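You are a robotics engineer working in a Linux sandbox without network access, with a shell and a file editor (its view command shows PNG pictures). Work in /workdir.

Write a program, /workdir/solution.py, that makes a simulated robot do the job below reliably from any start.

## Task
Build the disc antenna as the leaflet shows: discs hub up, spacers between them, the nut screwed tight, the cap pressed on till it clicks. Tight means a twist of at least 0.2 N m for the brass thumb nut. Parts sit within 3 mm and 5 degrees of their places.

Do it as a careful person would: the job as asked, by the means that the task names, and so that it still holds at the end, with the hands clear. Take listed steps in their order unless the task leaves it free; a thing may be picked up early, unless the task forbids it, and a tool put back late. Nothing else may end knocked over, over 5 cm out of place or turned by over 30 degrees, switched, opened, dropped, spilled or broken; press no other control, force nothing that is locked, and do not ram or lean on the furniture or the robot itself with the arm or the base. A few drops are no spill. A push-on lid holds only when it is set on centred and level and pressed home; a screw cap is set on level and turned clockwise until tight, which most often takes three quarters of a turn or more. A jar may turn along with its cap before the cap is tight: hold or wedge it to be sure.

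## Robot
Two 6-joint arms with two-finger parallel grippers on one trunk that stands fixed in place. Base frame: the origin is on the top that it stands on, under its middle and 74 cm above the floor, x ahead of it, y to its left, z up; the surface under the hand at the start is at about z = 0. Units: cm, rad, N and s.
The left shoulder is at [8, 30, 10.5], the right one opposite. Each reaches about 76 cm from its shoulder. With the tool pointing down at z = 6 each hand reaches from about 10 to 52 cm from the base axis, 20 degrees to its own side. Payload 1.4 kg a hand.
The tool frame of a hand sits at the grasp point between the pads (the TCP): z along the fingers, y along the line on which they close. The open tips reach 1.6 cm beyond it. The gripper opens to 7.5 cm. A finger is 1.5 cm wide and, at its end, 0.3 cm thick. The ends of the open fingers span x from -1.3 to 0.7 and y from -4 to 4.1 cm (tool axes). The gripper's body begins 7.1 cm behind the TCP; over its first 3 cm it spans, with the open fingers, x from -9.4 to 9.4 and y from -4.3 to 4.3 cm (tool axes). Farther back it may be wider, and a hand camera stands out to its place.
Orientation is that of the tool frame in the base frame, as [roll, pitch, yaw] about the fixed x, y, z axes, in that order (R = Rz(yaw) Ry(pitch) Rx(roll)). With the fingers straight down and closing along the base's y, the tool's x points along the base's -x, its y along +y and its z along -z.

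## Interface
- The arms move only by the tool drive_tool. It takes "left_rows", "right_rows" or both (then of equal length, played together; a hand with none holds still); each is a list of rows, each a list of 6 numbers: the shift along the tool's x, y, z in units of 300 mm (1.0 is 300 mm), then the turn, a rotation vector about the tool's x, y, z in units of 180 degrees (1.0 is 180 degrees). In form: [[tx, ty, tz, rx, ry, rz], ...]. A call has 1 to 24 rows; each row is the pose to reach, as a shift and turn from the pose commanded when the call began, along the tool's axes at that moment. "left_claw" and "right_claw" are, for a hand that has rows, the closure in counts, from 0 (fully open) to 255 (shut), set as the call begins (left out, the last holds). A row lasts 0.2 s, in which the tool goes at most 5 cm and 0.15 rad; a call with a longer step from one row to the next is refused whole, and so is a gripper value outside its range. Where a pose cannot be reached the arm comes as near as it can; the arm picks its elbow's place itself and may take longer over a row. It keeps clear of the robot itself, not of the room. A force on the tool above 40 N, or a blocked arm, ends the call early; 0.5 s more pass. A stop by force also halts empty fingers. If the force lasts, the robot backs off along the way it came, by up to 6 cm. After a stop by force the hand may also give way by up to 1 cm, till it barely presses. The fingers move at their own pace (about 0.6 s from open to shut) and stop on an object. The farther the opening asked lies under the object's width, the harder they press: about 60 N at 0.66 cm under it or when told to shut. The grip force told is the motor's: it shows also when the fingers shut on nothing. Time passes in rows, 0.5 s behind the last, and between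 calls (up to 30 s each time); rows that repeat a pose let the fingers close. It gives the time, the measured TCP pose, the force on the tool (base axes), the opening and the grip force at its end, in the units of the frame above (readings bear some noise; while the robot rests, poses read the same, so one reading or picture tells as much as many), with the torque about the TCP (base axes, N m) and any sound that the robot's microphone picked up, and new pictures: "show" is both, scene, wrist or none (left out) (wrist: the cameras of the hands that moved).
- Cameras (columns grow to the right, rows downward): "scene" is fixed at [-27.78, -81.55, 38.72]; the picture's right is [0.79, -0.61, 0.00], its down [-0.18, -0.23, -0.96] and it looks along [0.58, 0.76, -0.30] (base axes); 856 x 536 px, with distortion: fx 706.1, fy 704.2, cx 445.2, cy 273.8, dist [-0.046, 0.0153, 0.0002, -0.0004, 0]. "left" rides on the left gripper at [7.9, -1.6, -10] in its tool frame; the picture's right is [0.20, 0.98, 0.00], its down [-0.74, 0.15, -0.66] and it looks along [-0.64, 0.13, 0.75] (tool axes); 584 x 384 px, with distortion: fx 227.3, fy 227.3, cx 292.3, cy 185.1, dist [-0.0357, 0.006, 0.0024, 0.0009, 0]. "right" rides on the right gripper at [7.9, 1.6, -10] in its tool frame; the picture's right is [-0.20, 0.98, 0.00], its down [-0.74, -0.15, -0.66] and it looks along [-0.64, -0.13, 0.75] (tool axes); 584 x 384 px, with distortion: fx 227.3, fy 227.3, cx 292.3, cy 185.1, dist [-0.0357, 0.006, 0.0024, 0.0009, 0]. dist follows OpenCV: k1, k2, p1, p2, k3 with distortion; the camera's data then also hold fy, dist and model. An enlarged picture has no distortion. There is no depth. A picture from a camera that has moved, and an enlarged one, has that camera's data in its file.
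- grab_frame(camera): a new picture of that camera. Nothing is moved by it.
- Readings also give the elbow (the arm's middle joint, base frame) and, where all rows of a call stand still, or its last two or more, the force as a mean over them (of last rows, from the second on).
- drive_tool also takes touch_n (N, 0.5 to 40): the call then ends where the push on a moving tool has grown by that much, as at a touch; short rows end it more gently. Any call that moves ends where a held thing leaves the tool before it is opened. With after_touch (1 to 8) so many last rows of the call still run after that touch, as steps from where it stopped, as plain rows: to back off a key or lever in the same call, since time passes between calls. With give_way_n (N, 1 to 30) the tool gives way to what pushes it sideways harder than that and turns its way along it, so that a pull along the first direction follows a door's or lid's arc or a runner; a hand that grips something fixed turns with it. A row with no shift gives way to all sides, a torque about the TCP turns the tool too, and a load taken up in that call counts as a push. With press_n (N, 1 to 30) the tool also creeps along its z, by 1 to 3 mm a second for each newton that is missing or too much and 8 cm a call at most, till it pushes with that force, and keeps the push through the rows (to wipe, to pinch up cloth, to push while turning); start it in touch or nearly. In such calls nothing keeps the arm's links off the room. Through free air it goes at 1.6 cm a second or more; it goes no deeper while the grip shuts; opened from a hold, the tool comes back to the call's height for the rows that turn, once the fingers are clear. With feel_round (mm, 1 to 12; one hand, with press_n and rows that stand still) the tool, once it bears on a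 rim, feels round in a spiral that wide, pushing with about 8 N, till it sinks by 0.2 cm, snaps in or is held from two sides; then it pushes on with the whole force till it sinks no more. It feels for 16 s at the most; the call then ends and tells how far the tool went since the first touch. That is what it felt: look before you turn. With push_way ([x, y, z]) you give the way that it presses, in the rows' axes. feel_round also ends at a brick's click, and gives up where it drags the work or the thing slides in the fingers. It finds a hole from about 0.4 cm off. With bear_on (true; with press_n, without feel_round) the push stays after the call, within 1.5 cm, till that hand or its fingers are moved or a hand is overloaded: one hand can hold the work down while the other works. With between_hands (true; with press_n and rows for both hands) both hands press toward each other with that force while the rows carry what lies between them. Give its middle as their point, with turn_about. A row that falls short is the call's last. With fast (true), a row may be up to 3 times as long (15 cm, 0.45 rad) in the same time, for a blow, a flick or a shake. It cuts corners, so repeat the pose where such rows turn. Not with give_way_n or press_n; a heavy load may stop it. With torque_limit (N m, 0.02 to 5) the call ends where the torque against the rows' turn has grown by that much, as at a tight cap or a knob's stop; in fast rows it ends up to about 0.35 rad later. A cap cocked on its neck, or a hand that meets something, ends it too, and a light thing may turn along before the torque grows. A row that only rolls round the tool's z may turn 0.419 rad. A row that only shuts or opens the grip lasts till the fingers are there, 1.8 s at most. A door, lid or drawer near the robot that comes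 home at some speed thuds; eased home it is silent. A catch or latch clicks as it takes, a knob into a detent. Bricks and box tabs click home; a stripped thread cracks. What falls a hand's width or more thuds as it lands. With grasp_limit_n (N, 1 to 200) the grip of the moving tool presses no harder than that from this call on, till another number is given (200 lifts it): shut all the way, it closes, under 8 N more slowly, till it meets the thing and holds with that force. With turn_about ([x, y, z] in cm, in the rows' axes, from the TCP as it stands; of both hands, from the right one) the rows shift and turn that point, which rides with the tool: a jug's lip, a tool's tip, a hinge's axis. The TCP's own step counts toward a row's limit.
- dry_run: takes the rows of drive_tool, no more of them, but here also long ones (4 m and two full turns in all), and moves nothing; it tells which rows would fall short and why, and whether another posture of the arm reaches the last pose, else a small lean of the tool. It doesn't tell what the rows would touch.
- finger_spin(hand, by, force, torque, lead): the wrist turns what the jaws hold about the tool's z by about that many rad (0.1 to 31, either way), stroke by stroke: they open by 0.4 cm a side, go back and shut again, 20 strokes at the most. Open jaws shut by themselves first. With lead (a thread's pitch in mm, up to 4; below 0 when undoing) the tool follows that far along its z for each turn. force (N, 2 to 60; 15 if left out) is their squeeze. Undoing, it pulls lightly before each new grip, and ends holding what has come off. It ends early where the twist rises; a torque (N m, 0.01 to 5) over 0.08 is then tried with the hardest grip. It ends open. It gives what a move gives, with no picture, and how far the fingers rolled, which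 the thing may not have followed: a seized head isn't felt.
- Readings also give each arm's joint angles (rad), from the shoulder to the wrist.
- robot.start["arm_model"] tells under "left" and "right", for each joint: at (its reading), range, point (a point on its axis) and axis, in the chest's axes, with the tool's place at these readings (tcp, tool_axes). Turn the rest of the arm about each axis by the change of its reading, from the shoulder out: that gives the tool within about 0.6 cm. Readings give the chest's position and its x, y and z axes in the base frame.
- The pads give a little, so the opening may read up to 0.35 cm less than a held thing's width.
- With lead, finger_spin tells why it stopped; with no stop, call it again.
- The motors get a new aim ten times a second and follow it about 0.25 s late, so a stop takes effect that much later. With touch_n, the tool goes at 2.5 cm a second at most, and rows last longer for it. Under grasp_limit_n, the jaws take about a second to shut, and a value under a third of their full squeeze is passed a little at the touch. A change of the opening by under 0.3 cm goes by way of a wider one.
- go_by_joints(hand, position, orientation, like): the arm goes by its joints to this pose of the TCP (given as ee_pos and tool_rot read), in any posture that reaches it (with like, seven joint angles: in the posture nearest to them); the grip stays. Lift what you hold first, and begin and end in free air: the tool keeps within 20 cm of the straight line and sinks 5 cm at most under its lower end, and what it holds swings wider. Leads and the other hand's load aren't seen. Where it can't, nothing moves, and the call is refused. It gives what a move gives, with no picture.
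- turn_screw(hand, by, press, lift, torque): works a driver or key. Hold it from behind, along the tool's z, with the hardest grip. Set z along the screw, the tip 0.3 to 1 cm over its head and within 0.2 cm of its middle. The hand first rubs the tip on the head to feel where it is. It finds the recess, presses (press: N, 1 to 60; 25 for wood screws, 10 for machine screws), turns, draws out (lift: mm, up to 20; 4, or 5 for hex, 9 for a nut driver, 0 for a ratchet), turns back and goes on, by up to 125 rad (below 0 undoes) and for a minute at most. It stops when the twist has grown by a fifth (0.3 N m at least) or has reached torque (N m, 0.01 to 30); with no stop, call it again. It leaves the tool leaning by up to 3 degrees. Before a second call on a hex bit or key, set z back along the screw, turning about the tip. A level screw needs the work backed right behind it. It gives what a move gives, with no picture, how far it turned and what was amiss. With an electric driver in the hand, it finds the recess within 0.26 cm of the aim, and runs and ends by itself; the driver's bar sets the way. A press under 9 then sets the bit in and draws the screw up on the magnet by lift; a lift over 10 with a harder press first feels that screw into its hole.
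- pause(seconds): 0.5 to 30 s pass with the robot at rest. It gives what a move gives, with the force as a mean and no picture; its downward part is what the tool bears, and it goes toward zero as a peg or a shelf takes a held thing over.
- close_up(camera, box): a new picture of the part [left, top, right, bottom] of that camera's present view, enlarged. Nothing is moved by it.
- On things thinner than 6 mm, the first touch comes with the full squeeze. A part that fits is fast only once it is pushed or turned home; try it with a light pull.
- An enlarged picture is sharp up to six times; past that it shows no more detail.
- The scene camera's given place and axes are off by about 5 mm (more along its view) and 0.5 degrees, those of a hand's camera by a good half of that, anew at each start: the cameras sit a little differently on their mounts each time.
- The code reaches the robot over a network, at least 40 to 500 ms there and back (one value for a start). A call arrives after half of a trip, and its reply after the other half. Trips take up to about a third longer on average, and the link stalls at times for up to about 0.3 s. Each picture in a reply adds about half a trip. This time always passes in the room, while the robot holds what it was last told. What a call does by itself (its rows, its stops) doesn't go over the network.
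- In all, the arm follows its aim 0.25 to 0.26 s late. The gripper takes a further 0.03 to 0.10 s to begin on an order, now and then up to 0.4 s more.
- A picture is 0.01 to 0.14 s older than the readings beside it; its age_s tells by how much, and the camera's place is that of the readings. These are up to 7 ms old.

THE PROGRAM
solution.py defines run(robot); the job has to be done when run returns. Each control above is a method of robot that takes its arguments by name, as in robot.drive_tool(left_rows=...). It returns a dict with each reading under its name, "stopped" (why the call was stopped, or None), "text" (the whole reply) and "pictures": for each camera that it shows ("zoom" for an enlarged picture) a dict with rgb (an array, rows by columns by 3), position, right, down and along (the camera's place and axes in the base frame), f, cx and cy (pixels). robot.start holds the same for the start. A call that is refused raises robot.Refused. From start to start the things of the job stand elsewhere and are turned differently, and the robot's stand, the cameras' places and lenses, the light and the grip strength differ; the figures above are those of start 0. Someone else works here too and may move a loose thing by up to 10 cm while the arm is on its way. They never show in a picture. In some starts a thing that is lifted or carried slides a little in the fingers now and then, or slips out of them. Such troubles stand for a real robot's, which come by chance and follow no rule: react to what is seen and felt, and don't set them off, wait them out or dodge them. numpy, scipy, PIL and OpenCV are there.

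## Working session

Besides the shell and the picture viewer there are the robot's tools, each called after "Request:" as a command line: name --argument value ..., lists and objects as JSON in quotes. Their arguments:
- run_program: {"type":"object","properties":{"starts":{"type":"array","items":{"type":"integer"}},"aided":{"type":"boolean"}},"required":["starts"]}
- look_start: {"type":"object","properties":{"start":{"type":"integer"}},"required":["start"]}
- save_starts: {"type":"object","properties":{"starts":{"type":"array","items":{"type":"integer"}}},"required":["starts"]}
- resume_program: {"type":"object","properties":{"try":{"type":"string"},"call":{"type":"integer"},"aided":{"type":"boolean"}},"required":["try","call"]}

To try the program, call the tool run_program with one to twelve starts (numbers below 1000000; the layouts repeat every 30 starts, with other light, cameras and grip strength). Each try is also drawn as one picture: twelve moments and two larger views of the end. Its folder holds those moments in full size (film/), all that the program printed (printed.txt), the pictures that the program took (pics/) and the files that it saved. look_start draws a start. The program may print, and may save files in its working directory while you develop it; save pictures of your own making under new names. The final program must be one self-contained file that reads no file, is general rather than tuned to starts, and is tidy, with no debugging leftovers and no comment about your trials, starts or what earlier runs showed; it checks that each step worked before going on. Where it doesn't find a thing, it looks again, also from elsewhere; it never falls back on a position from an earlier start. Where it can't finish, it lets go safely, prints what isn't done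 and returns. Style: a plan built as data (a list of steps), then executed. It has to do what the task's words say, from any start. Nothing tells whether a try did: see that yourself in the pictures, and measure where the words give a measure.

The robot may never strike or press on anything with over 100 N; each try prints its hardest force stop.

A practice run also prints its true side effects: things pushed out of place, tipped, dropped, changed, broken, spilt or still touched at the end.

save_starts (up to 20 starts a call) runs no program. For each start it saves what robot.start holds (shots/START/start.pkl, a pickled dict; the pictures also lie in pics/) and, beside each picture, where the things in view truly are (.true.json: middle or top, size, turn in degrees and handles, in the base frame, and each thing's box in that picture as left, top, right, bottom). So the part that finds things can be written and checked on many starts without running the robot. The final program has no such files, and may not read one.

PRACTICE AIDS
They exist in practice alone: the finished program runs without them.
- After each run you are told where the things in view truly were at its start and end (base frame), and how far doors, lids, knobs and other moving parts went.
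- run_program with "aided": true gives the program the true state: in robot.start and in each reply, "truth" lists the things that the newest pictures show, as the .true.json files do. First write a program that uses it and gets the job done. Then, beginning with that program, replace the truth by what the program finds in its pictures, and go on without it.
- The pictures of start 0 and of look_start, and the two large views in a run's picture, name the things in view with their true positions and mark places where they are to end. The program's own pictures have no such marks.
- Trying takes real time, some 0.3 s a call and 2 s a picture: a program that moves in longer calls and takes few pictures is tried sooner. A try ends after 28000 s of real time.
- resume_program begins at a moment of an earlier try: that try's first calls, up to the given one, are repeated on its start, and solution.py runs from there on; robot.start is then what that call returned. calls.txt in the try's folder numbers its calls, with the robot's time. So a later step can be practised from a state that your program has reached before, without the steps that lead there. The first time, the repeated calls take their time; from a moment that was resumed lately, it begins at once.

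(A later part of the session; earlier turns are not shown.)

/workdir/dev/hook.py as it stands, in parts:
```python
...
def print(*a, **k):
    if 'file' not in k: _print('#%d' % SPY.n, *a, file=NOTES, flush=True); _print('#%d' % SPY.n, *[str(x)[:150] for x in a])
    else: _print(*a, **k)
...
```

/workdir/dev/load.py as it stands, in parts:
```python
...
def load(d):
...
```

```bash
cd /workdir && sed -n 1,420p src/d_job.py
```

```text
# ---------------------------------------------------------------- the bench

class Bench:
    """What stands where, how the hands get round it, and how they look at it."""

    LOOKOUTS = [(22, 30, 0.0), (34, 30, 0.0), (25, 30, -0.9), (24, 38, 0.6), (33, 24, -0.5), (33, 39, 0.4),
                (22, 30, -1.4)]
    PARKED = (22, 38, 0.5)

    def __init__(self, robot):
        self.arms = {side: Arm(robot, side) for side in ("left", "right")}
        self.stack = []
        self.attempt = 0
        self.foot_seen = self.foot_known = False
        self.rod_known = set()
        self.upset, self.tried = set(), []

    def other(self, arm):
        return self.arms["left" if arm.side == "right" else "right"]

    def seat(self):
        """The height of the top of what is on the rod."""
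        return self.stack[-1][1] + self.stack[-1][0].solid.height if self.stack else COLLAR_TOP

    def antenna(self, arm):
        """The antenna as far as it is built and where it was last seen, as posts."""
        posts = [(7.0, FOOT_TOP), (0.4, ROD_TOP)]
        posts += [(max(cone[:2]), level + cone[3]) for kind, level in self.stack for cone in kind.solid.cones]
        return [(*arm.rod[:2], radius, top) for radius, top in posts] if self.foot_seen else []

    # -------- getting round

    def room_at(self, arm, joints, width, posts):
        """How much room an arm has from the robot itself and from some posts."""
        hand, forearm = arm.balls(joints, width)
        whole, other = np.vstack([hand, forearm]), self.other(arm)
        bases = [(each.root[0], each.root[1] + y, radius, top) for each in (arm, other)
                 for y, radius, top in ((0, 6.0, 14.0), (-7, 4.6, 6.0), (7, 4.6, 6.0))]
        return min(room_beside(hand, bases), room_beside(whole, [(0, 0, 3.5, 80), *posts]),
                   room_between(whole, np.vstack(other.balls(other.joints, other.width))))

    def room(self, arm, pose, width, posts=()):
        """The room at a pose; negative where the arm can't be there."""
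        joints, reached = arm.joints_for(pose, spare=0.04)
        return self.room_at(arm, joints, width, posts) if reached else -9.0

    def risen(self, arm, pose):
        """A pose above another, in which the whole hand is higher than the rod."""
        bearing = arm.bearing(pose[:3, 3])
        out = np.clip(norm((pose[:3, 3] - arm.root)[:2]), 25, 38)
        return pose_of(arm.root + heading(bearing) * out + UP * 24.5, leaning(bearing, 35 * DEG))

    def go(self, arm, *poses, opening=None):
        """Go a long way, over the top or round by the outside if the antenna is in between."""
        here, goal, posts = arm.pose, poses[0], self.antenna(arm) + [(0, 0, 200, FOOT_TOP)]
        up, down, outside = self.risen(arm, here), self.risen(arm, goal), self.lookout(arm, self.PARKED)
        best = (-99.0, None)
        for via in ([], [up], [down], [up, down], [outside], [up, outside], [outside, down]):
            path = arm.route(*via, *poses)
            rooms = [self.room_at(arm, joints, max(arm.width, opening or 0), posts) for joints in [arm.joints] + path]
            best = max(best, (min(rooms) - min(rooms[0], rooms[-1], 3.0), path), key=lambda pair: pair[0])
            if best[0] > -0.5:
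                break
        if via: note('  go via', len(via), 'room %.1f' % best[0])  # DEBUG
        if best[0] < -3.5:
            raise Trouble(f"the {arm.side} arm finds no free way")
        arm.require(arm.drive(best[1], True, opening=opening))

    def lookout(self, arm, place):
        x, y, azimuth = place
        return pose_of([x, y * arm.sign, 16.5], leaning(azimuth * arm.sign, 0.1))

    def park(self, arm):
        self.go(arm, self.lookout(arm, self.PARKED), opening=None if arm.load else 0.2)

    def withdraw(self, arm):
        """Rise clear of whatever the hand is at."""
        near = self.foot_seen and norm((arm.pose[:3, 3] - arm.rod)[:2]) < 10 and arm.pose[2, 3] > 11
        rise = (ROD_TOP + 3.5 if near else 8.0) - arm.pose[2, 3]
        if rise > 0:
            arm.move(shifted(arm.pose, UP * rise))

    # -------- looking

    def surveys(self, arm, order):
        """Whole pictures from one lookout after the other."""
        for index in order:
            pose = self.lookout(arm, self.LOOKOUTS[index])
            if self.room(arm, pose, 0, self.antenna(arm)) > 2.5:
                self.go(arm, pose, opening=None if arm.load else 0.2)
                yield arm.look()

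    def inspect(self, arm, part, spread, any_way=False):
        """Look closely at a loose part and note where it is. Tells whether it was there."""
        solid = part.kind.solid
        if any_way:
            part.base, part.axis, part.flat = part.middle() - UP * solid.middle, UP, True
        guess = at_level(part.base, part.floor) if part.flat else part.base
        view = arm.look_at(np.vstack(solid.bodies(guess, part.axis)), 0.3 + spread)
        fit = find_solid(view, solid, guess, part.axis, spread + 0.3, 5 * DEG)
        if any_way:
            askew = find_askew(view, part, spread)
            note('askew %.2f' % askew.score, askew.base - guess, askew.axis, 'upright %.2f' % fit.score)  # DEBUG
            tilted = abs(askew.axis[2]) < np.cos(12 * DEG) and askew.score > fit.score + 0.06
            if askew.score > 0.65 and (tilted or solid.radius > 1):
                fit, part.flat = askew, False
        overlay('inspect', view, [(solid, fit)])  # DEBUG
        note('inspect', part.kind.name, 'score %.2f' % fit.score, fit.base - guess, np.cross(UP, fit.axis)[:2] / DEG, part.flat)  # DEBUG
        if fit.score >= 0.57 and not part.kind.has_colour(view, fit): note('WRONG COLOUR')  # DEBUG
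        if fit.score < 0.57 or not part.kind.has_colour(view, fit):
            return False
        if part.flat and solid.radius < 2 and spread > 1:
            if fit_solid(view, SMALL_PLATE, fit.base, fit.axis, 0.1, 1 * DEG, 5).score > 0.65:
                note('a plate is under it')  # DEBUG
                return False
            part.around += pegs_beside(view, solid, fit.base)
        if part.flat:
            fit = arm.learn(fit, solid, part.floor, part.kind.axis_sd)
        if fit:
            part.base, part.axis = fit.base, UP if part.flat else fit.axis
        return bool(fit)

    def tried_at(self, place):
        """The azimuths from which a part has been tried for here in vain, within the present step."""
        return [degrees for other, degrees in self.tried if norm((other - place)[:2]) < 1.5]

    def find_part(self, arm, kind):
        """A loose part of this kind, or None. Doubtful sightings count only once no clear one is to be had."""
        for order, most_doubt in ((range(3), 1.15), (range(len(self.LOOKOUTS)), 2.5)):
            for view in self.surveys(arm, order):
                view.block([Solid([(radius, radius, top - 1.2, top)]).bodies(np.array([x, y, 0]), UP)[0]
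                            for x, y, radius, top in self.antenna(arm)[2:]])
                plan = Map(view, 1.0)
                sightings = plan.sightings()
                ranked = sorted(((doubt + 0.55 * len(self.tried_at(place)[:2]), place)
                                 for doubt, other, place in sightings if other is kind and place[1] * arm.sign > -3),
                                key=lambda pair: pair[0])
                for guess in [place for doubt, place in ranked if doubt < most_doubt][:3]:
                    note('sighting', [s[0] for s in sightings if s[2] is guess and s[1] is kind][0], guess)  # DEBUG
                    part = Loose(kind, guess, guess[2], plan.surroundings(sightings, kind, guess))
                    if self.inspect(arm, part, 1.5, kind in self.upset):
                        return part
        return None

    def check_held(self, arm, spread, trust=0.0):
        """See how the part lies in the fingers. Gives how far it has slid.

        Its range shows poorly, so unless it has slid, that is changed only as far as it is trusted.
        """
        kind, guess = arm.load, arm.held.carried(arm.pose)
        if arm.width < kind.width - 0.6:
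            raise Trouble(f"the fingers are shut to {arm.width} cm: the {kind.name} is not between them")
        for spread, turn_sd in ((spread, min(5, 3 * DEG / kind.axis_sd) * DEG), (1.2, 15 * DEG)):
            view = arm.look_at(np.vstack(kind.solid.bodies(guess.base, guess.axis)), spread)
            fit = find_solid(view, kind.solid, guess.base, guess.axis, spread, turn_sd)
            overlay('held', view, [(kind.solid, fit)])  # DEBUG
            new = fit.carried(inverse(view.tool))  # DEBUG
            note('held score %.2f' % fit.score, new.base, new.base - arm.held.base, np.cross(arm.held.axis, new.axis) / DEG, arm.width)  # DEBUG
            if fit.score > 0.55:
                held = fit.carried(inverse(view.tool))
                sight, moved = unit(arm.held.base - arm.mount[:3, 3]), held.base - arm.held.base
                slid = norm(np.cross(sight, moved))
                if slid < (0.25 if trust else 0.1):
                    held.base = held.base - sight * (moved @ sight) * (1 - trust)
                arm.held = held
                return slid
        raise Trouble(f"the {kind.name} is not seen upright in the fingers")

    def look_past_load(self, arm, points, margin):
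        view = arm.look_at(points, margin)
        if arm.load:
            held = arm.held.carried(view.tool)
            view.block(arm.load.solid.bodies(held.base, held.axis), 6)
        return view

    def see_thread(self, arm, spread):
        """Find the rod's tip by the thread, after a wide look closely too. Gives it with its direction, or None."""
        fit = Fit(arm.rod, UP)
        for spread in [spread] + [0.8] * (spread > 2):
            tip = fit.base
            view = self.look_past_load(arm, [tip, tip - 3 * UP], 0.2 + 0.7 * spread)
            if self.stack:
                kind, level = self.stack[-1]
                view.block(kind.solid.bodies(tip - UP * (ROD_TOP - level), UP)[-1:], 0)
            fit = find_rod(view, tip, UP, spread)
            overlay('rod', view, [(ROD_END, fit or Fit(tip, UP))])  # DEBUG
            frame = spin(UP * arm.bearing(tip))  # DEBUG
            note('rod', fit and ('score %.1f' % fit.score, (fit.base - tip) @ frame, np.cross(UP, fit.axis) @ frame / DEG))  # DEBUG
            if not fit:
                return None
        return arm.learn(fit, ROD_END, ROD_TOP, on_rod=True)

    def see_on_rod(self, arm, kind, level, spread):
        """Find a part that should sit on the rod at this level. Gives the rod's tip and direction, or None."""
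        guess = at_level(arm.rod, level)
        view = self.look_past_load(arm, np.vstack(kind.solid.bodies(guess, UP)), 0.2 + 0.7 * spread)
        fit = find_solid(view, kind.solid, guess, UP, spread, 2 * DEG)
        overlay('onrod', view, [(kind.solid, fit)])  # DEBUG
        frame = spin(UP * arm.bearing(guess))  # DEBUG
        note('on rod', kind.name, 'score %.2f' % fit.score, (fit.base - guess) @ frame, np.cross(UP, fit.axis) @ frame / DEG)  # DEBUG
        fit = fit.score > 0.5 and arm.learn(fit, kind.solid, level, kind.axis_sd, on_rod=True, level_sd=0.05)
        return Fit(fit.base + fit.axis * (ROD_TOP - level), fit.axis) if fit else None

    def see_tip(self, arm, spread):
        """Find the rod's tip by the thread or, once that is partly covered, by the topmost part."""
        if self.seat() < ROD_TOP - 3.5:
            return self.see_thread(arm, spread)
        return self.see_on_rod(arm, *self.stack[-1], spread)

    def see_shaft(self, arm, rod):
        """Set the rod right sideways by what shows of it under the held part."""
        length = min(ROD_TOP - self.seat() - 0.4, 3.0 + 1.3 * max(arm.load.solid.radius - 1, 0))
        shaft = Solid([(0.297, 0.297, -length, -0.35)], rims=False)
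        view = self.look_past_load(arm, [rod.base - UP * length, rod.base - UP * max(length - 4, 0)], 0.3)
        side = nodding(view, rod.base, rod.axis)[3:]
        fit = best_fit(fit_solid(view, shaft, rod.base + side * off, rod.axis, 0.1, 0.2 * DEG, 8)
                       for off in np.arange(-3, 4) * 0.12)
        overlay('shaft', view, [(shaft, fit)])  # DEBUG
        note('shaft score %.2f' % fit.score, (fit.base - rod.base) @ side)  # DEBUG
        return Fit(rod.base + side * ((fit.base - rod.base) @ side), rod.axis) if fit.score > 0.65 else rod

    def see_nut(self, arm, spread):
        """Find the nut on the rod, and note its height over the disc under it. Gives where it is, or None."""
        (kind, under), (_, level) = self.stack[-2:]
        guess = at_level(arm.rod, level)
        view = arm.look_at(np.vstack(NUT.solid.bodies(guess, UP) + kind.solid.bodies(at_level(guess, under), UP)), 0.5)
        nut = find_solid(view, NUT.solid, guess, UP, spread, 2 * DEG)
        view.block(NUT.solid.bodies(nut.base, nut.axis), 4)
        below = best_fit(fit_solid(view, kind.solid, nut.base - nut.axis * (kind.solid.height + gap), nut.axis,
                                   0.15, 0.5 * DEG, 8) for gap in np.arange(0, 0.9, 0.2))
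        overlay('nut', view, [(NUT.solid, nut), (kind.solid, below)])  # DEBUG
        note('nut %.2f disc %.2f gap %.2f (%.2f)' % (nut.score, below.score, (nut.base - below.base) @ nut.axis - kind.solid.height, self.nut_gap()), nut.base - guess)  # DEBUG
        if min(nut.score, below.score) > 0.55:
            self.note_nut(np.clip(under + (nut.base - below.base) @ nut.axis - level, -0.12, 0.12) * 0.4)
        fit = nut.score > 0.55 and arm.learn(nut, NUT.solid, self.stack[-1][1], NUT.axis_sd, on_rod=True, level_sd=0.05)
        return fit.base if fit else None

    def nut_gap(self):
        (kind, under), (_, level) = self.stack[-2:]
        return level - under - kind.solid.height

    def note_nut(self, rise):
        self.stack[-1] = (NUT, self.stack[-1][1] + max(rise, -self.nut_gap()))

    # -------- finding the antenna

    def find_foot(self, arm):
        best = (0.5, None)
        for each in (arm, self.other(arm)):
            for view in self.surveys(each, (2, 0, 1, 6)):
                best = max(best, Map(view, FOOT_TOP - 0.3).foot(), key=lambda pair: pair[0])
                note('foot', best)  # DEBUG
                if best[0] > 0.75:
                    break
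            self.park(each)
            if best[0] > 0.75:
                break
        if best[1] is None:
            raise Trouble("the antenna's foot is not in sight")
        for each in self.arms.values():
            each.expect_rod(best[1])
        self.foot_seen = self.foot_known = True

    def lose_rod(self, arm):
        arm.distrust()
        self.foot_known, self.rod_known = False, set()
        raise Trouble(f"the {arm.side} camera does not see the rod where it was")

    def lean_at_rod(self, arm):
        for lean in np.arange(32, 52, 2) * DEG:
            if arm.joints_for(pose_of(arm.rod + UP * 3.5, leaning(arm.bearing(arm.rod), lean)), spare=0.1)[1]:
                return lean
        raise Trouble(f"the {arm.side} arm does not reach the rod")

    def aside(self, arm, pose, distance):
        """A pose swung about the arm's base, toward the arm's own side."""
        return turn_about(arm.root, spin(UP * arm.sign * distance / norm((arm.rod - arm.root)[:2]))) @ pose

    def over_rod(self, arm):
        azimuth = arm.bearing(arm.rod)
        return pose_of(arm.rod + UP * 3.5 - heading(azimuth), leaning(azimuth, self.lean_at_rod(arm)))

    def meet_rod(self, arm):
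        """Find the rod, unless this hand knows it: from the side, from straight behind and from low down."""
        if not self.foot_known:
            self.find_foot(self.other(arm) if arm.load or self.attempt % 2 else arm)
        if arm.side in self.rod_known:
            return
        wide = 7 + (arm.load.solid.radius if arm.load else 0)
        self.go(arm, self.risen(arm, arm.pose))
        for side, spread in ((wide, 3.5), (wide + 4, 3.5), (wide + 2, 6.0)):
            self.go(arm, self.aside(arm, self.over_rod(arm), side))
            if self.see_tip(arm, spread):
                break
        else:
            self.lose_rod(arm)
        seen = 0
        for side, height in ((0, 0), (wide, 0), (wide, -6)):
            if (side or not arm.load) and (seen or not height):
                arm.require(arm.move(self.aside(arm, shifted(self.over_rod(arm), UP * height), side)))
                seen += self.see_tip(arm, 1.2) is not None
        arm.require(arm.move(self.aside(arm, self.over_rod(arm), wide + 1)))
        if not seen:
            self.lose_rod(arm)
        self.rod_known.add(arm.side)


# ---------------------------------------------------------------- the job

def gripping(kind, base, azimuth, lean):
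    """The pose in which the fingers take an upright part."""
    axes = leaning(azimuth, lean)
    return pose_of(base + UP * kind.grip_level - 0.15 * heading(azimuth) - axes @ PAD_CORNER, axes)


def taking(part, azimuth, lean, height=0.0):
    """The same for a loose part, which may be tilted, and so far up along its axis."""
    upright = gripping(part.kind, part.base + UP * height, azimuth, lean)
    return turn_about(part.base, swing(UP, part.axis)) @ upright


def pinching(part, azimuth, lean, tilt=90 * DEG):
    """The pose in which the very ends of the pads are on the middle of a part that rests on its floor so tilted."""
    axes, solid = leaning(azimuth, lean), part.kind.solid
    middle = at_level(part.middle(), part.floor + solid.middle * np.cos(tilt) + solid.radius * np.sin(tilt))
    return pose_of(middle - 1.25 * axes[:, 2], axes)


def descend(arm, goal, heights, way=UP, **limits):
    """Come down on a pose in stages. Tells whether nothing stopped the arm."""
    return all(arm.move(shifted(goal, way * height), **limits) for height in heights)


class Job(Bench):
    """The steps. Each can be taken up again after a trouble."""

    SEARCH = [(0, 0), (-0.24, 0), (-0.05, 0.19), (-0.05, -0.19), (0.24, 0), (-0.48, 0), (-0.3, 0.19), (-0.3, -0.19),
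              (0.2, 0.19), (0.2, -0.19), (0.48, 0)]
    TIGHT, TWIST_WANTED, TWIST_LIMIT, IDLE_TWIST, PITCH = 0.2, 0.28, 0.45, 0.15, 0.1
    NUT_START, CAP_DEPTH = 0.55, 1.0

    def __init__(self, robot):
        super().__init__(robot)
        self.brought_by = None
        self.felt_on = self.clicked = False
        self.top_seen = True

    # -------- getting ready

    def learn_hand(self, arm, kind):
        if self.attempt:
            self.go(arm, self.lookout(arm, self.LOOKOUTS[self.attempt]), opening=7.5 - 0.8 * self.attempt)
        if not arm.find_own_fingers():
            raise Trouble(f"the {arm.side} camera does not make out its fingers")
        seen = 0
        for view in self.surveys(arm, range(len(self.LOOKOUTS))):
            before = arm.pose
            for _, kind, base in sorted(Map(view, 1.0).sightings()[:6], key=lambda s: s[1].axis_sd)[:3]:
                seen += self.inspect(arm, Loose(kind, carry(arm.pose @ inverse(before), base), base[2]), 1.5)
            if seen >= 2:
                return self.park(arm)
        raise Trouble(f"the {arm.side} camera makes out no parts")

    def learn_rod(self, arm, kind):
        self.meet_rod(arm)
        self.park(arm)

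    # -------- picking up

    def awkwardness(self, arm, part, pose):
        """How little room a hand has at a loose part, from the robot, the antenna, other things and the floor."""
        opening, joints = part.kind.width + 1.2, arm.joints_for(pose)[0]
        hand = np.vstack([arm.balls(joints, width)[0] for width in (part.kind.width, opening)])
        room = min(self.room(arm, shifted(pose, UP * height), opening, self.antenna(arm)) for height in (0, 6))
        lacks = [2.0 - room, 1.5 * (1.0 - room_beside(hand, part.posts())),
                 5 * (part.floor - (hand[:, 2] - hand[:, 3]).min()), (np.abs(hand[:, 1]) + hand[:, 3]).max() - BENCH_HALF]
        return (np.maximum(lacks, 0) ** 2).sum()

    def ways_in(self, arm, part, lean, tried):
        """How awkward it is to come at a part from each azimuth. Those that were tried in vain count as more so."""
        radial = arm.bearing(part.base)
        return {degrees: self.awkwardness(arm, part, taking(part, radial + degrees * DEG, lean)) + abs(degrees) / 200
                + sum(2 * np.exp(-((degrees - other) / 25) ** 2) for other in tried)
                for degrees in range(-100, 101, 10)}

    def look_again(self, arm, part, spread, any_way=False):
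        if not self.inspect(arm, part, spread, any_way):
            raise Trouble(f"the {part.kind.name} is no longer seen where it was")

    def shut_on(self, arm, part, goal):
        """Come down beside a part, shut the fingers on it and lift it."""
        kind = part.kind
        arm.require(descend(arm, goal, [0.9, 0.4, 0], UP if part.is_lying() else part.axis))
        note('down', gap_between(goal, arm.pose) * [1, 1, 1, 57, 57, 57])  # DEBUG
        if arm.pose[2, 3] > goal[2, 3] + 0.25:
            arm.grip(kind.width + 0.3)
        if arm.pose[2, 3] > goal[2, 3] + 0.25:
            raise Trouble(f"the fingers do not get down beside the {kind.name}")
        held = Fit(part.base, part.axis).carried(inverse(arm.pose))
        shut = arm.grip(0)
        note('gripped', arm.width, arm.reply[arm.side + '_grasp_force'])  # DEBUG
        if not shut or not -0.45 < arm.width - kind.width < 0.1:
            raise Trouble(f"the fingers do not shut on the {kind.name}: they stand {arm.width} cm apart")
        arm.load, arm.held, arm.taken_from = kind, held, goal
        arm.require(arm.move(shifted(goal, UP * 1.5), step=0.5, free=False) and arm.move(shifted(goal, UP * 5)))

    def pick_up(self, arm, part):
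        """Take a part so that it can be held level over the rod. Tells whether it is within reach."""
        kind, lean, before, degrees = part.kind, self.lean_at_rod(arm), self.tried, None
        tried = self.tried_at(part.base)
        for _ in range(3):
            costs = self.ways_in(arm, part, lean, tried)
            if min(costs.values()) > 20:
                return False
            if degrees is not None and costs[degrees] < min(costs.values()) + 0.3:
                break
            degrees = min(costs, key=costs.get)
            note('azimuth', degrees, costs[degrees], 'lean', lean / DEG, np.array([p[:2] for p in part.around if p[2] < 0.3]).round(1).tolist()[:6])  # DEBUG
```

```bash
cd /workdir && sed -n 421,820p src/d_job.py
```

```text
            azimuth, self.tried = arm.bearing(part.base) + degrees * DEG, before + [(part.base, degrees)]
            self.go(arm, shifted(taking(part, azimuth, lean), UP * 6), opening=kind.width + 1.2)
            self.look_again(arm, part, 1.5)
        above = kind.solid.height - kind.grip_level + 0.7
        arm.require(descend(arm, taking(part, azimuth, lean), [above + 1, above], part.axis))
        self.look_again(arm, part, 0.4)
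        self.shut_on(arm, part, taking(part, azimuth, lean))
        self.tried = before
        self.check_held(arm, 0.4, trust=0.7 if kind.solid.radius > 2 else 0.3)
        return True

    def best_pinch(self, arm, part):
        """How awkward it is to pinch a lying part, the turn from its axis, the lean, and whether it will then stand."""
        azimuth, either_way = np.arctan2(*part.axis[1::-1]), part.kind in (WHITE_SPACER, BLACK_SPACER)
        ways = [(flip, lean * DEG, lean < 0 and (either_way or not flip))
                for flip in (0, np.pi) for lean in (-24, -19, -14, 5, 20)]
        return min((self.awkwardness(arm, part, pinching(part, azimuth + flip, lean)) + 5 * lean + 6 * (not stands),
                    flip, lean, stands) for flip, lean, stands in ways)

    def stand_up(self, arm, part):
        """Pinch a lying part with the fingers leaning back, and set it down with them leaning ahead.

        Where the arm can't lean back, the part is only turned to where it can. Tells whether the part was moved.
        """
        def pinch():
            return pinching(part, np.arctan2(*part.axis[1::-1]) + flip, lean)

        for any_way in (True, False):
            cost, flip, lean, stands = self.best_pinch(arm, part)
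            note('stand up', cost, flip, lean / DEG, stands)  # DEBUG
            if cost > 25:
                return False
            self.go(arm, shifted(pinch(), UP * 6), opening=part.kind.width + 1.2)
            self.look_again(arm, part, 1.5, any_way)
            if not part.is_lying():
                return False
        arm.require(descend(arm, pinch(), [3.0, 2.0]))
        self.look_again(arm, part, 0.4)
        self.shut_on(arm, part, pinch())
        azimuths = arm.bearing(part.base) + np.arange(-100, 101, 10) * DEG
        if stands:
            ways = [[pinching(part, azimuth, 45 * DEG, 45 * DEG + lean)] for azimuth in azimuths]
        else:
            ways = [[pinching(part, azimuth, lean), pinching(part, azimuth - flip, -24 * DEG)] for azimuth in azimuths]
        arm.taken_from = min(ways, key=lambda poses: sum(self.awkwardness(arm, part, pose) for pose in poses)
                             + angle(poses[0][:3, 0], arm.pose[:3, 0]) / 4)[0]
        self.put_back(arm)
        return True

    def fetch(self, arm, kind):
        """Get a part into this hand or, if it doesn't find one, into the other. Gives that hand."""
        hands = (arm, self.other(arm))
        for hand in hands:
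            if hand.load is kind:
                return hand
        for hand in hands:
            part = self.find_part(hand, kind)
            for _ in range(2):
                if part and part.is_lying() and self.stand_up(hand, part):
                    part = self.find_part(hand, kind)
            if part and not part.is_lying() and self.pick_up(hand, part):
                return hand
            self.park(hand)
        raise Trouble(f"no {kind.name} is in sight and in reach")

    def put_back(self, arm):
        """Set what a hand holds down where it came from."""
        self.go(arm, shifted(arm.taken_from, UP * 6))
        descend(arm, arm.taken_from, [2.0, 1.0, 0.4, 0.05], touch_n=15)
        self.release(arm)
        self.withdraw(arm)

    def release(self, arm):
        arm.grip(arm.load.width + 1.1)
        arm.load = arm.held = None

    # -------- threading

    def on_rod(self, arm, rod):
        """The pose in which the held part's underside is on the rod's tip, and in line with it."""
        axes = leaning(arm.bearing(arm.rod), np.arctan2(-arm.held.axis[0], -arm.held.axis[2]))
        axes = swing(axes @ arm.held.axis, rod.axis) @ axes
        return pose_of(rod.base - axes @ arm.held.base, axes)

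    def line_up(self, arm):
        """Bring the held part to just over the rod's tip. Gives the rod as last seen."""
        def beside(height):
            return self.aside(arm, shifted(self.on_rod(arm, Fit(arm.rod, UP)), UP * height), 6.7)

        self.meet_rod(arm)
        arm.allow_creep(0.1)
        self.go(arm, self.risen(arm, arm.pose), beside(1.6))
        self.check_held(arm, 0.4)
        if not self.see_tip(arm, 1.0) and not self.see_tip(arm, 2.5):
            self.lose_rod(arm)
        if self.room(arm, shifted(self.on_rod(arm, Fit(arm.rod, UP)), UP * 0.6), arm.width) < 0:
            raise Trouble(f"the {arm.load.name} lies so in the fingers that the arm can't hold it level over the rod")
        if self.seat() < ROD_TOP - 3.5:
            arm.require(arm.move(beside(-4.5)))
            self.see_tip(arm, 0.5)
            arm.require(arm.move(beside(1.8)))
        rod = Fit(arm.rod, UP)
        self.brought_by = arm
        arm.require(descend(arm, self.on_rod(arm, rod), [1.8, 1.3]))
        if arm.load.solid.radius < 3:
            rod = self.see_tip(arm, 0.5) or rod
        arm.require(descend(arm, self.on_rod(arm, rod), [0.9, 0.55, 0.25]))
        self.check_held(arm, 0.3)
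        if arm.load.solid.radius < 2:
            rod = self.see_tip(arm, 0.3) or rod
        return rod if self.seat() > ROD_TOP - 2 else self.see_shaft(arm, rod)

    def start_on_rod(self, arm):
        """Get the rod's tip into the held part, feeling round for it if need be. Gives the pose at the tip."""
        rod, turn = self.line_up(arm), spin(UP * arm.bearing(arm.rod))
        for index, (ahead, left) in enumerate(self.SEARCH):
            goal = shifted(self.on_rod(arm, rod), turn @ [ahead - arm.overreach, left, 0])
            arm.require(descend(arm, goal, [1.0, 0.6, 0.25] if index else [0.15]))
            descend(arm, goal, [-0.1, -0.4, -0.7], free=False, touch_n=20)
            off = gap_between(goal, arm.pose)[:3] @ turn
            note('enter', (ahead, left), (gap_between(goal, arm.pose).reshape(2, 3) @ turn).ravel() * [1, 1, 1, 57, 57, 57], arm.reply[arm.side + '_force'] @ turn, arm.overreach)  # DEBUG
            if off[2] < -0.4 and norm(off[:2] + [ahead, left]) < 0.62 and self.check_held(arm, 0.3) < 0.2:
                arm.overreach = np.clip(arm.overreach - 0.5 * (ahead + off[0]), -0.2, 0.3)
                return goal
            note('MISSED')  # DEBUG
            arm.require(arm.move(shifted(arm.pose, UP * 1.2)))
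            self.check_held(arm, 0.4)
        raise Trouble(f"the {arm.load.name} does not go over the rod's tip")

    def lower(self, arm, goal, depth):
        """Slide the held part so far down the rod."""
        descend(arm, goal, np.linspace(-0.7, -depth, int(depth / 1.5) + 2)[1:], free=False, touch_n=20)
        note('lowered', depth, goal[2, 3] - arm.pose[2, 3], arm.reply[arm.side + '_force'])  # DEBUG
        if goal[2, 3] - arm.pose[2, 3] < depth - 0.6 or arm.width < arm.load.width - 0.6:
            raise Trouble(f"the {arm.load.name} does not slide down the rod with the hand")

    def back_off(self, arm):
        """Take the open fingers back from the rod."""
        back = -heading(arm.azimuth())
        away = shifted(arm.pose, UP + back)
        arm.require(arm.move(away, shifted(away, UP * 1.5 + back * 4)))

    def is_seated(self, arm, kind, level):
        """Whether a part is seen on the rod at this level, from where the hand is or from lower down beside it."""
        arm.allow_creep(0.1)
        if self.see_on_rod(arm, kind, level, 0.8):
            return True
        azimuth = arm.bearing(arm.rod)
        for side, height, back in ((10, 4, 2), (9, 8, 1), (7, 11, 0)):
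            point = at_level(arm.rod, min(level + height, ROD_TOP + 3)) - heading(azimuth) * back
            pose = self.aside(arm, pose_of(point, leaning(azimuth, self.lean_at_rod(arm))), side)
            if self.room(arm, pose, arm.width, self.antenna(arm)) > 1.8:
                self.go(arm, pose)
                if self.see_on_rod(arm, kind, level, 0.6):
                    return True
        return False

    def has_arrived(self, kind, level):
        """Whether a part that left the fingers over the rod is in its place; if so, it is noted there.

        Glare can hide a part. If it was felt to slide down, the level of the next one then vouches for it.
        """
        arm = self.brought_by
        if not arm or arm.load:
            return False
        self.meet_rod(arm)
        seen = self.is_seated(arm, kind, level)
        self.park(arm)
        arrived = seen or self.felt_on and self.top_seen and kind not in (NUT, CAP)
        if arrived:
            self.stack.append((kind, level))
            self.top_seen = seen
        self.brought_by, self.felt_on = None, False
        return arrived

    def leave_on_rod(self, arm, level):
        """Let go of a part that was felt to go over the rod, and see it come to its place."""
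        kind, self.felt_on = arm.load, True
        self.release(arm)
        self.back_off(arm)
        if not self.has_arrived(kind, level):
            raise Trouble(f"the {kind.name} is not seen in its place on the rod")

    def put_on(self, arm, kind):
        level = self.seat() + (self.NUT_START if kind is NUT else 0)
        if not self.has_arrived(kind, level):
            arm = self.fetch(arm, kind)
            self.lower(arm, self.start_on_rod(arm), min(ROD_TOP - level - (0 if kind is NUT else 0.15), 6.5))
            self.leave_on_rod(arm, level)

    # -------- the nut and the cap

    @staticmethod
    def at_top(kind, base, azimuth, lean):
        """The pose in which the fingers take the topmost part on the rod."""
        return shifted(gripping(kind, base, azimuth, lean), -0.15 * UP - 0.2 * heading(azimuth))

    def reach_for_top(self, arm, azimuth, lean):
        """Put the open fingers round the topmost part on the rod."""
        kind, level = self.stack[-1]
        above = shifted(self.at_top(kind, at_level(arm.rod, level), azimuth, lean), UP * 3.0)
        self.go(arm, self.risen(arm, arm.pose), self.aside(arm, above, 5), above, opening=kind.width + 1.2)
        arm.allow_creep(0.2)
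        if not self.see_tip(arm, 0.9):
            self.lose_rod(arm)
        arm.require(descend(arm, self.at_top(kind, at_level(arm.rod, level), azimuth, lean), [1.5, 0]))

    def best_stroke(self, arm):
        """How good it is, the azimuths through which a hand can turn the nut clockwise, and the lean for that."""
        def easy(pose):
            return arm.joints_for(pose)[0][2] > 0.72 and self.room(arm, pose, NUT.width + 1.2) > 1.5

        base, strokes = at_level(arm.rod, self.stack[-1][1]), [(-99, [], 0.0)]
        azimuths = arm.bearing(base) + np.arange(9, -10, -1) * 5 * DEG
        for lean in np.array([34, 38, 42, 46]) * DEG:
            runs, count = ndimage.label([easy(self.at_top(NUT, base, azimuth, lean)) for azimuth in azimuths])
            strokes += [((runs == run).sum() - lean / DEG / 2, azimuths[runs == run], lean)
                        for run in range(1, count + 1) if (runs == run).sum() >= 5]
        return max(strokes, key=lambda stroke: stroke[0])

    def stroke(self, arm, azimuths, lean):
        """Turn back with open fingers, take the nut and turn it. Yields the twist after each quarter of the way."""
        def poses(base, azimuths):
            return [self.at_top(NUT, base, azimuth, lean) for azimuth in azimuths]

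        arm.require(arm.move(*poses(at_level(arm.rod, self.stack[-1][1]),
                                    np.linspace(arm.azimuth(azimuths[0]), azimuths[0], len(azimuths))[1:])))
        arm.allow_creep(0.15)
        base = self.see_nut(arm, 0.5)
        base = self.see_nut(arm, 1.0) if base is None else base
        if base is None:
            raise Trouble("the nut is not seen between the fingers")
        arm.require(arm.move(*poses(base, azimuths[:1])))
        if not arm.grip(0) or arm.width < NUT.width - 0.5:
            raise Trouble(f"the fingers do not shut on the nut: they stand {arm.width} cm apart")
        for piece in np.array_split(azimuths[1:], 4):
            free = arm.move(*poses(base - UP * 0.03, piece), free=False, torque_limit=self.TWIST_LIMIT)
            if not free and "torque" in str(arm.reply["stopped"]):
                yield None
                return
            arm.require(free)
            self.note_nut(-self.PITCH * len(piece) * 5 / 360)
            yield arm.twist(base)

    def tighten(self, arm, kind):
        arm = max((arm, self.other(arm)), key=lambda each: self.best_stroke(each)[0] + 2 * (each is arm))
        self.meet_rod(arm)
        _, azimuths, lean = self.best_stroke(arm)
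        note('stroke', arm.side, len(azimuths), lean / DEG)  # DEBUG
        if not len(azimuths):
            raise Trouble("neither hand has room to turn the nut")
        self.reach_for_top(arm, azimuths.mean(), lean)
        idle, felt, most, firm = [[] for _ in range(4)], 0.0, 0.0, 0
        for _ in range(int(3600 * DEG / np.ptp(azimuths))):
            for readings, twist in zip(idle, self.stroke(arm, azimuths, lean)):
                before = felt
                felt = self.TWIST_LIMIT if twist is None else twist - np.median(readings or [self.IDLE_TWIST])
                note('twist', twist, felt, 'gap', self.nut_gap(), arm.width)  # DEBUG
                if self.nut_gap() < 0.1:
                    most = max(most, min(before, felt))
                    firm += felt > self.TIGHT
                elif twist is not None:
                    readings.append(twist)
                if most >= self.TWIST_WANTED:
                    break
            arm.grip(NUT.width + 1.2)
            if most >= self.TWIST_WANTED or firm >= 8:
                break
        arm.require(arm.move(*[self.at_top(NUT, at_level(arm.rod, self.stack[-1][1]), azimuth, lean)
                               for azimuth in np.linspace(arm.azimuth(azimuths[0]), azimuths.mean(), 10)]))
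        self.back_off(arm)
        self.park(arm)
        for each in self.arms.values():
            each.allow_creep(1.0)
        if most < self.TIGHT + 0.03:
            raise Trouble(f"the nut stands {self.nut_gap():.2f} cm over the disc and took {most:.2f} N m at most")

    def press_home(self, arm, start):
        """Push down from a pose bit by bit till it clicks, and ease off again."""
        for depth in np.arange(0, 2.0, 0.3):
            free = arm.move(shifted(start, -UP * depth), free=False)
            note('press', depth, start[2, 3] - arm.pose[2, 3], arm.reply[arm.side + '_force'], arm.width)  # DEBUG
            self.clicked = any(sound in str(arm.reply.get("heard")) for sound in ("snap", "click"))
            if self.clicked or not free:
                break
        arm.move(shifted(arm.pose, UP * 0.05), free=False)

    def press_on(self, arm, kind):
        level = ROD_TOP - self.CAP_DEPTH
        if self.stack[-1][0] is not kind and not self.has_arrived(kind, level):
            arm = self.fetch(arm, kind)
            self.press_home(arm, shifted(self.start_on_rod(arm), -UP * self.CAP_DEPTH))
            self.leave_on_rod(arm, level)
        if not self.clicked:
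            arm = min(self.arms.values(), key=lambda each: norm(each.rod - each.root))
            self.meet_rod(arm)
            self.reach_for_top(arm, arm.bearing(arm.rod), self.lean_at_rod(arm))
            arm.require(arm.grip(0))
            self.press_home(arm, arm.pose)
            arm.grip(kind.width + 1.2)
            self.back_off(arm)
            self.park(arm)
        if not self.clicked:
            raise Trouble(f"the {kind.name} has not clicked")

    # -------- after a trouble

    def regroup(self):
        """Get both hands clear. What they hold askew, or have failed with twice, is put back."""
        for arm in self.arms.values():
            if arm.load and arm.width < arm.load.width - 0.6:
                arm.load = arm.held = None
            if not arm.load and arm.width > 0.6:
                arm.grip(min(arm.width + 1.0, 7.5))
            self.withdraw(arm)
        for arm in self.arms.values():
            self.park(arm)
        for arm in self.arms.values():
            if arm.load and (self.attempt % 2 == 0 or not self.is_held(arm)):
                self.put_back(arm)
                self.park(arm)

    def is_held(self, arm):
        try:
            self.check_held(arm, 0.6)
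        except Trouble:
            return False
        return angle(arm.held.axis, -UP) < 55 * DEG

    def let_go(self):
        for arm in self.arms.values():
            if arm.load:
                self.put_back(arm)
                self.park(arm)


# ---------------------------------------------------------------- the plan

ATTEMPTS = 6
PLAN = [
    ("learn the left hand's errors", Job.learn_hand, "left", None),
    ("learn the right hand's errors", Job.learn_hand, "right", None),
    ("find the rod with the left hand", Job.learn_rod, "left", None),
    ("find the rod with the right hand", Job.learn_rod, "right", None),
    ("put on the large silver disc", Job.put_on, "left", LARGE_DISC),
    ("put on the first white spacer", Job.put_on, "right", WHITE_SPACER),
    ("put on the copper disc", Job.put_on, "left", COPPER_DISC),
    ("put on the second white spacer", Job.put_on, "right", WHITE_SPACER),
    ("put on the gold disc", Job.put_on, "left", GOLD_DISC),
    ("put on the first black spacer", Job.put_on, "right", BLACK_SPACER),
    ("put on the first small silver disc", Job.put_on, "left", SMALL_DISC),
    ("put on the second black spacer", Job.put_on, "right", BLACK_SPACER),
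    ("put on the second small silver disc", Job.put_on, "left", SMALL_DISC),
    ("put on the third black spacer", Job.put_on, "right", BLACK_SPACER),
    ("put on the third small silver disc", Job.put_on, "right", SMALL_DISC),
    ("put on the nut", Job.put_on, "right", NUT),
    ("screw the nut tight", Job.tighten, "right", NUT),
    ("press on the cap till it clicks", Job.press_on, "right", CAP),
]


def carry_out(job, step, troubles):
    """Do a step, trying anew after each trouble. Tells whether it is done."""
    text, action, side, kind = step
    job.brought_by, job.tried = None, []
    for job.attempt in range(ATTEMPTS):
        try:
            if job.attempt:
                job.regroup()
            action(job, job.arms[side], kind)
            return True
        except troubles as trouble:
            print(f"{text}: {trouble}")
            job.upset.add(kind)
    return False


def run(robot):
    job, troubles = Job(robot), (Trouble, robot.Refused)
    for index, step in enumerate(PLAN):
        if not carry_out(job, step, troubles):
            try:
                job.regroup()
                job.let_go()
            except troubles as trouble:
                print(f"while letting go: {trouble}")
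            print("Not done: " + "; ".join(text for text, *_ in PLAN[index:]) + ".")
            return
    print("The antenna is built.")
```

```bash
cd /workdir && cat dev/hook.py dev/offline.py dev/sub.py; ls runs | tail -30
```

```text
# ======== development only ========
import pickle, time, os
np.set_printoptions(precision=2, suppress=True, linewidth=220)
LOG = []; NOTES = open('notes.txt', 'w'); SPY = None
def note(*a):
    print('#%d' % SPY.n, *[('%.2f' % x if isinstance(x, (float, np.floating)) else x) for x in a], file=NOTES, flush=True)
_print = print
def print(*a, **k):
    if 'file' not in k: _print('#%d' % SPY.n, *a, file=NOTES, flush=True); _print('#%d' % SPY.n, *[str(x)[:150] for x in a])
    else: _print(*a, **k)
class Spy:
    def __init__(s, robot): s.robot = robot; s.start = robot.start; s.Refused = robot.Refused; s.n = 0
    def __getattr__(s, name):
        f = getattr(s.robot, name)
        def call(**kw):
            r = f(**kw); s.n += 1
            for p in (r.get('pictures') or {}).values(): p['call'] = s.n
            LOG.append(dict(n=s.n, name=name, kw=kw, r={k: v for k, v in r.items() if k != 'pictures'}))
            extra = [l for l in r['text'].split('\n') if name in ('drive_tool', 'pause') and not l.startswith(('t:', 'left_', 'right_', 'chest', 'left joints', 'right joints', 'stops so far'))]
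            extra = [l.split(';')[0][:150].replace('hand out of reach, approached as far as the arm can', 'OOR') for l in extra]
            if extra: note('!!', extra)
            return r
        return call
def save(): pickle.dump(LOG, open('log.pkl', 'wb'))
def overlay(name, v, items):
    im = v.picture['rgb'][..., ::-1].copy()
    for solid, fit in items:
        P = solid.edges(fit.base, fit.axis, v.eye, 8 / v.scale(fit.base))[0]
        px = v.project(P); ok = v.clear(px)
        for (x, y), o in zip(px, ok):
            if abs(x) < 1e4 and abs(y) < 1e4: cv2.circle(im, (int(x * 16), int(y * 16)), 12, (255, 0, 255) if o else (0, 255, 255), -1, cv2.LINE_AA, 4)
    pic = dict(v.picture); pic['rgb'] = cv2.imencode('.png', pic['rgb'])[1]
    pickle.dump(dict(picture=pic, eye=v.eye, axes=v.axes, blocked=np.packbits(v.blocked > 0), tool=v.tool, fits=[(f.base, f.axis, f.score) for _, f in items]), open('o%04d_%s.pkl' % (v.picture.get('call', 0), name), 'wb'))
    cv2.imwrite('o%04d_%s.jpg' % (v.picture.get('call', 0), name), im)
def freeze(v):
    if isinstance(v, Fit): return ('Fit', v.__dict__)
    if isinstance(v, Kind): return ('Kind', KINDS.index(v))
    if isinstance(v, Arm): return ('Arm', v.side)
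    if isinstance(v, (list, tuple, set)): return (type(v).__name__, [freeze(x) for x in v])
    return ('', v)
def thaw(t, J):
    k, v = t
    return Fit(**v) if k == 'Fit' else KINDS[v] if k == 'Kind' else J.arms[v] if k == 'Arm' else [thaw(x, J) for x in v] if k == 'list' else tuple(thaw(x, J) for x in v) if k == 'tuple' else {thaw(x, J) for x in v} if k == 'set' else v
def checkpoint(J, index):
    for a in J.arms.values(): a.lens = {k: (v if k != 'rgb' else np.zeros_like(v)) for k, v in a.lens.items()}
    st = dict(n=SPY.n, index=index, start={k: v for k, v in SPY.start.items() if k != 'pictures'}, job={k: freeze(v) for k, v in J.__dict__.items() if k != 'arms'},
              arms={s: {k: freeze(v) for k, v in a.__dict__.items() if k not in ('robot', 'chain')} for s, a in J.arms.items()})
    import gzip; pickle.dump(st, gzip.open('cp%04d.gz' % SPY.n, 'wb'))
def restore(robot, path):
    import gzip; st = pickle.load(gzip.open(path, 'rb')); robot.start = dict(st['start'], pictures={s: st['arms'][s]['lens'][1] for s in st['arms']}); robot.n = st['n']
    J = Job(robot); J.__dict__.update({k: thaw(v, J) for k, v in st['job'].items()})
    for s, a in J.arms.items(): a.__dict__.update({k: thaw(v, J) for k, v in st['arms'][s].items()})
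    return J, st['index']
_run, _carry_out, _regroup = run, carry_out, Job.regroup
def carry_out(job, step, troubles):
    job.index = [p[0] for p in PLAN].index(step[0])
    note('=====', step[0], 'real %.0f' % (time.time() - T0), 'cpu %.0f' % time.process_time()); checkpoint(job, job.index)
    return _carry_out(job, step, troubles)
def regroup(self): checkpoint(self, self.index); _regroup(self)
Job.regroup = regroup
RESUME = None
def run(robot):
    global SPY, T0, Job
    SPY = Spy(robot); T0 = time.time()
    try:
        if 'main' in globals(): return main(SPY)
        if RESUME:
            J, index = restore(SPY, RESUME); keep = J.brought_by
            if J.attempt or keep or any(a.load for a in J.arms.values()):
                J.attempt += 1
            for step in PLAN[index:]:
                if not carry_out(J, step, (Trouble, robot.Refused)): print('FAILED', step[0]); return
            print('built')
        else: _run(SPY)
    finally: save()
import sys,gzip,pickle; sys.path[:0]=['/workdir']
import builtins
src=''.join(open('/workdir/src/'+f).read() for f in ('a_geom.py','b_shapes.py','c_arm.py','d_job.py'))
hook=open('/workdir/dev/hook.py').read()
exec(src); exec(hook[hook.index('def freeze'):hook.index('_run, _carry_out')]); note=lambda *a: print(*a); overlay=lambda *a: None
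np.set_printoptions(precision=2, suppress=True, linewidth=220)
class R: pass
def job(path): return restore(R(),path)[0]
def sub(p, pairs):
    s=open(p).read()
    for a,b in pairs:
        if isinstance(a,tuple): i=s.index(a[0]); a=s[i:s.index(a[1],i)]
        assert s.count(a)==1,(s.count(a),a)
        s=s.replace(a,b)
    open(p,'w').write(s)
035_start68
036_start66
036_start68
037_start61
037_start66
037_start68
038_start100
038_start102
038_start103
038_start107
038_start113
038_start114
038_start90
038_start91
038_start95
038_start96
038_start98
038_start99
039_start108
039_start109
039_start110
039_start111
039_start112
039_start114
039_start115
039_start116
039_start117
039_start66
039_start68
039_start98
```

```bash
cd /workdir && cat > /tmp/oor.py <<'E'
import pickle,glob,re,collections
c=collections.Counter()
for f in sorted(glob.glob('/workdir/runs/03[3-9]_*/log.pkl')):
    L=pickle.load(open(f,'rb'))
    for e in L:
        t=e['r']['text']
        if 'out of reach' in t:
            l=[x for x in t.split('\n') if 'out of reach' in x][0]
            print(f.split('/')[3],e['n'],'stopped=',e['r']['stopped'],'|',l[:400])
E
python /tmp/oor.py | head -40
```

```text
033_start62 415 stopped= None | left hand out of reach, approached as far as the arm can: row 1 (row 1: the arm would meet the robot's body; short by 0.5 cm and 0.0 rad)
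033_start64 323 stopped= None | left hand out of reach, approached as far as the arm can: row 1 (row 1: the arm would meet the robot's body; short by 0.4 cm and 0.017 rad)
033_start64 423 stopped= None | left hand out of reach, approached as far as the arm can: row 1 (row 1: the arm would meet the robot's body; short by 0.3 cm and 0.0 rad)
033_start68 241 stopped= None | right hand out of reach, approached as far as the arm can: row 1 (row 1: the arm would meet the robot's body; short by 0.4 cm and 0.017 rad)
036_start66 248 stopped= None | left hand out of reach, approached as far as the arm can: row 2 (row 2: the arm would meet the robot's body; short by 2.2 cm and 0.0 rad)
036_start68 276 stopped= None | left hand out of reach, approached as far as the arm can: row 4 (row 4: the arm would meet the robot's body; short by 2.0 cm and 0.0 rad)
037_start61 219 stopped= None | right hand out of reach, approached as far as the arm can: row 1 (row 1: joint 6 at its end (1 is at the shoulder); short by 0.6 cm and 0.017 rad)
039_start116 786 stopped= None | right hand out of reach, approached as far as the arm can: row 1 (row 1: the arm can't take that pose from this posture; short by 0.0 cm and 0.052 rad)
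```

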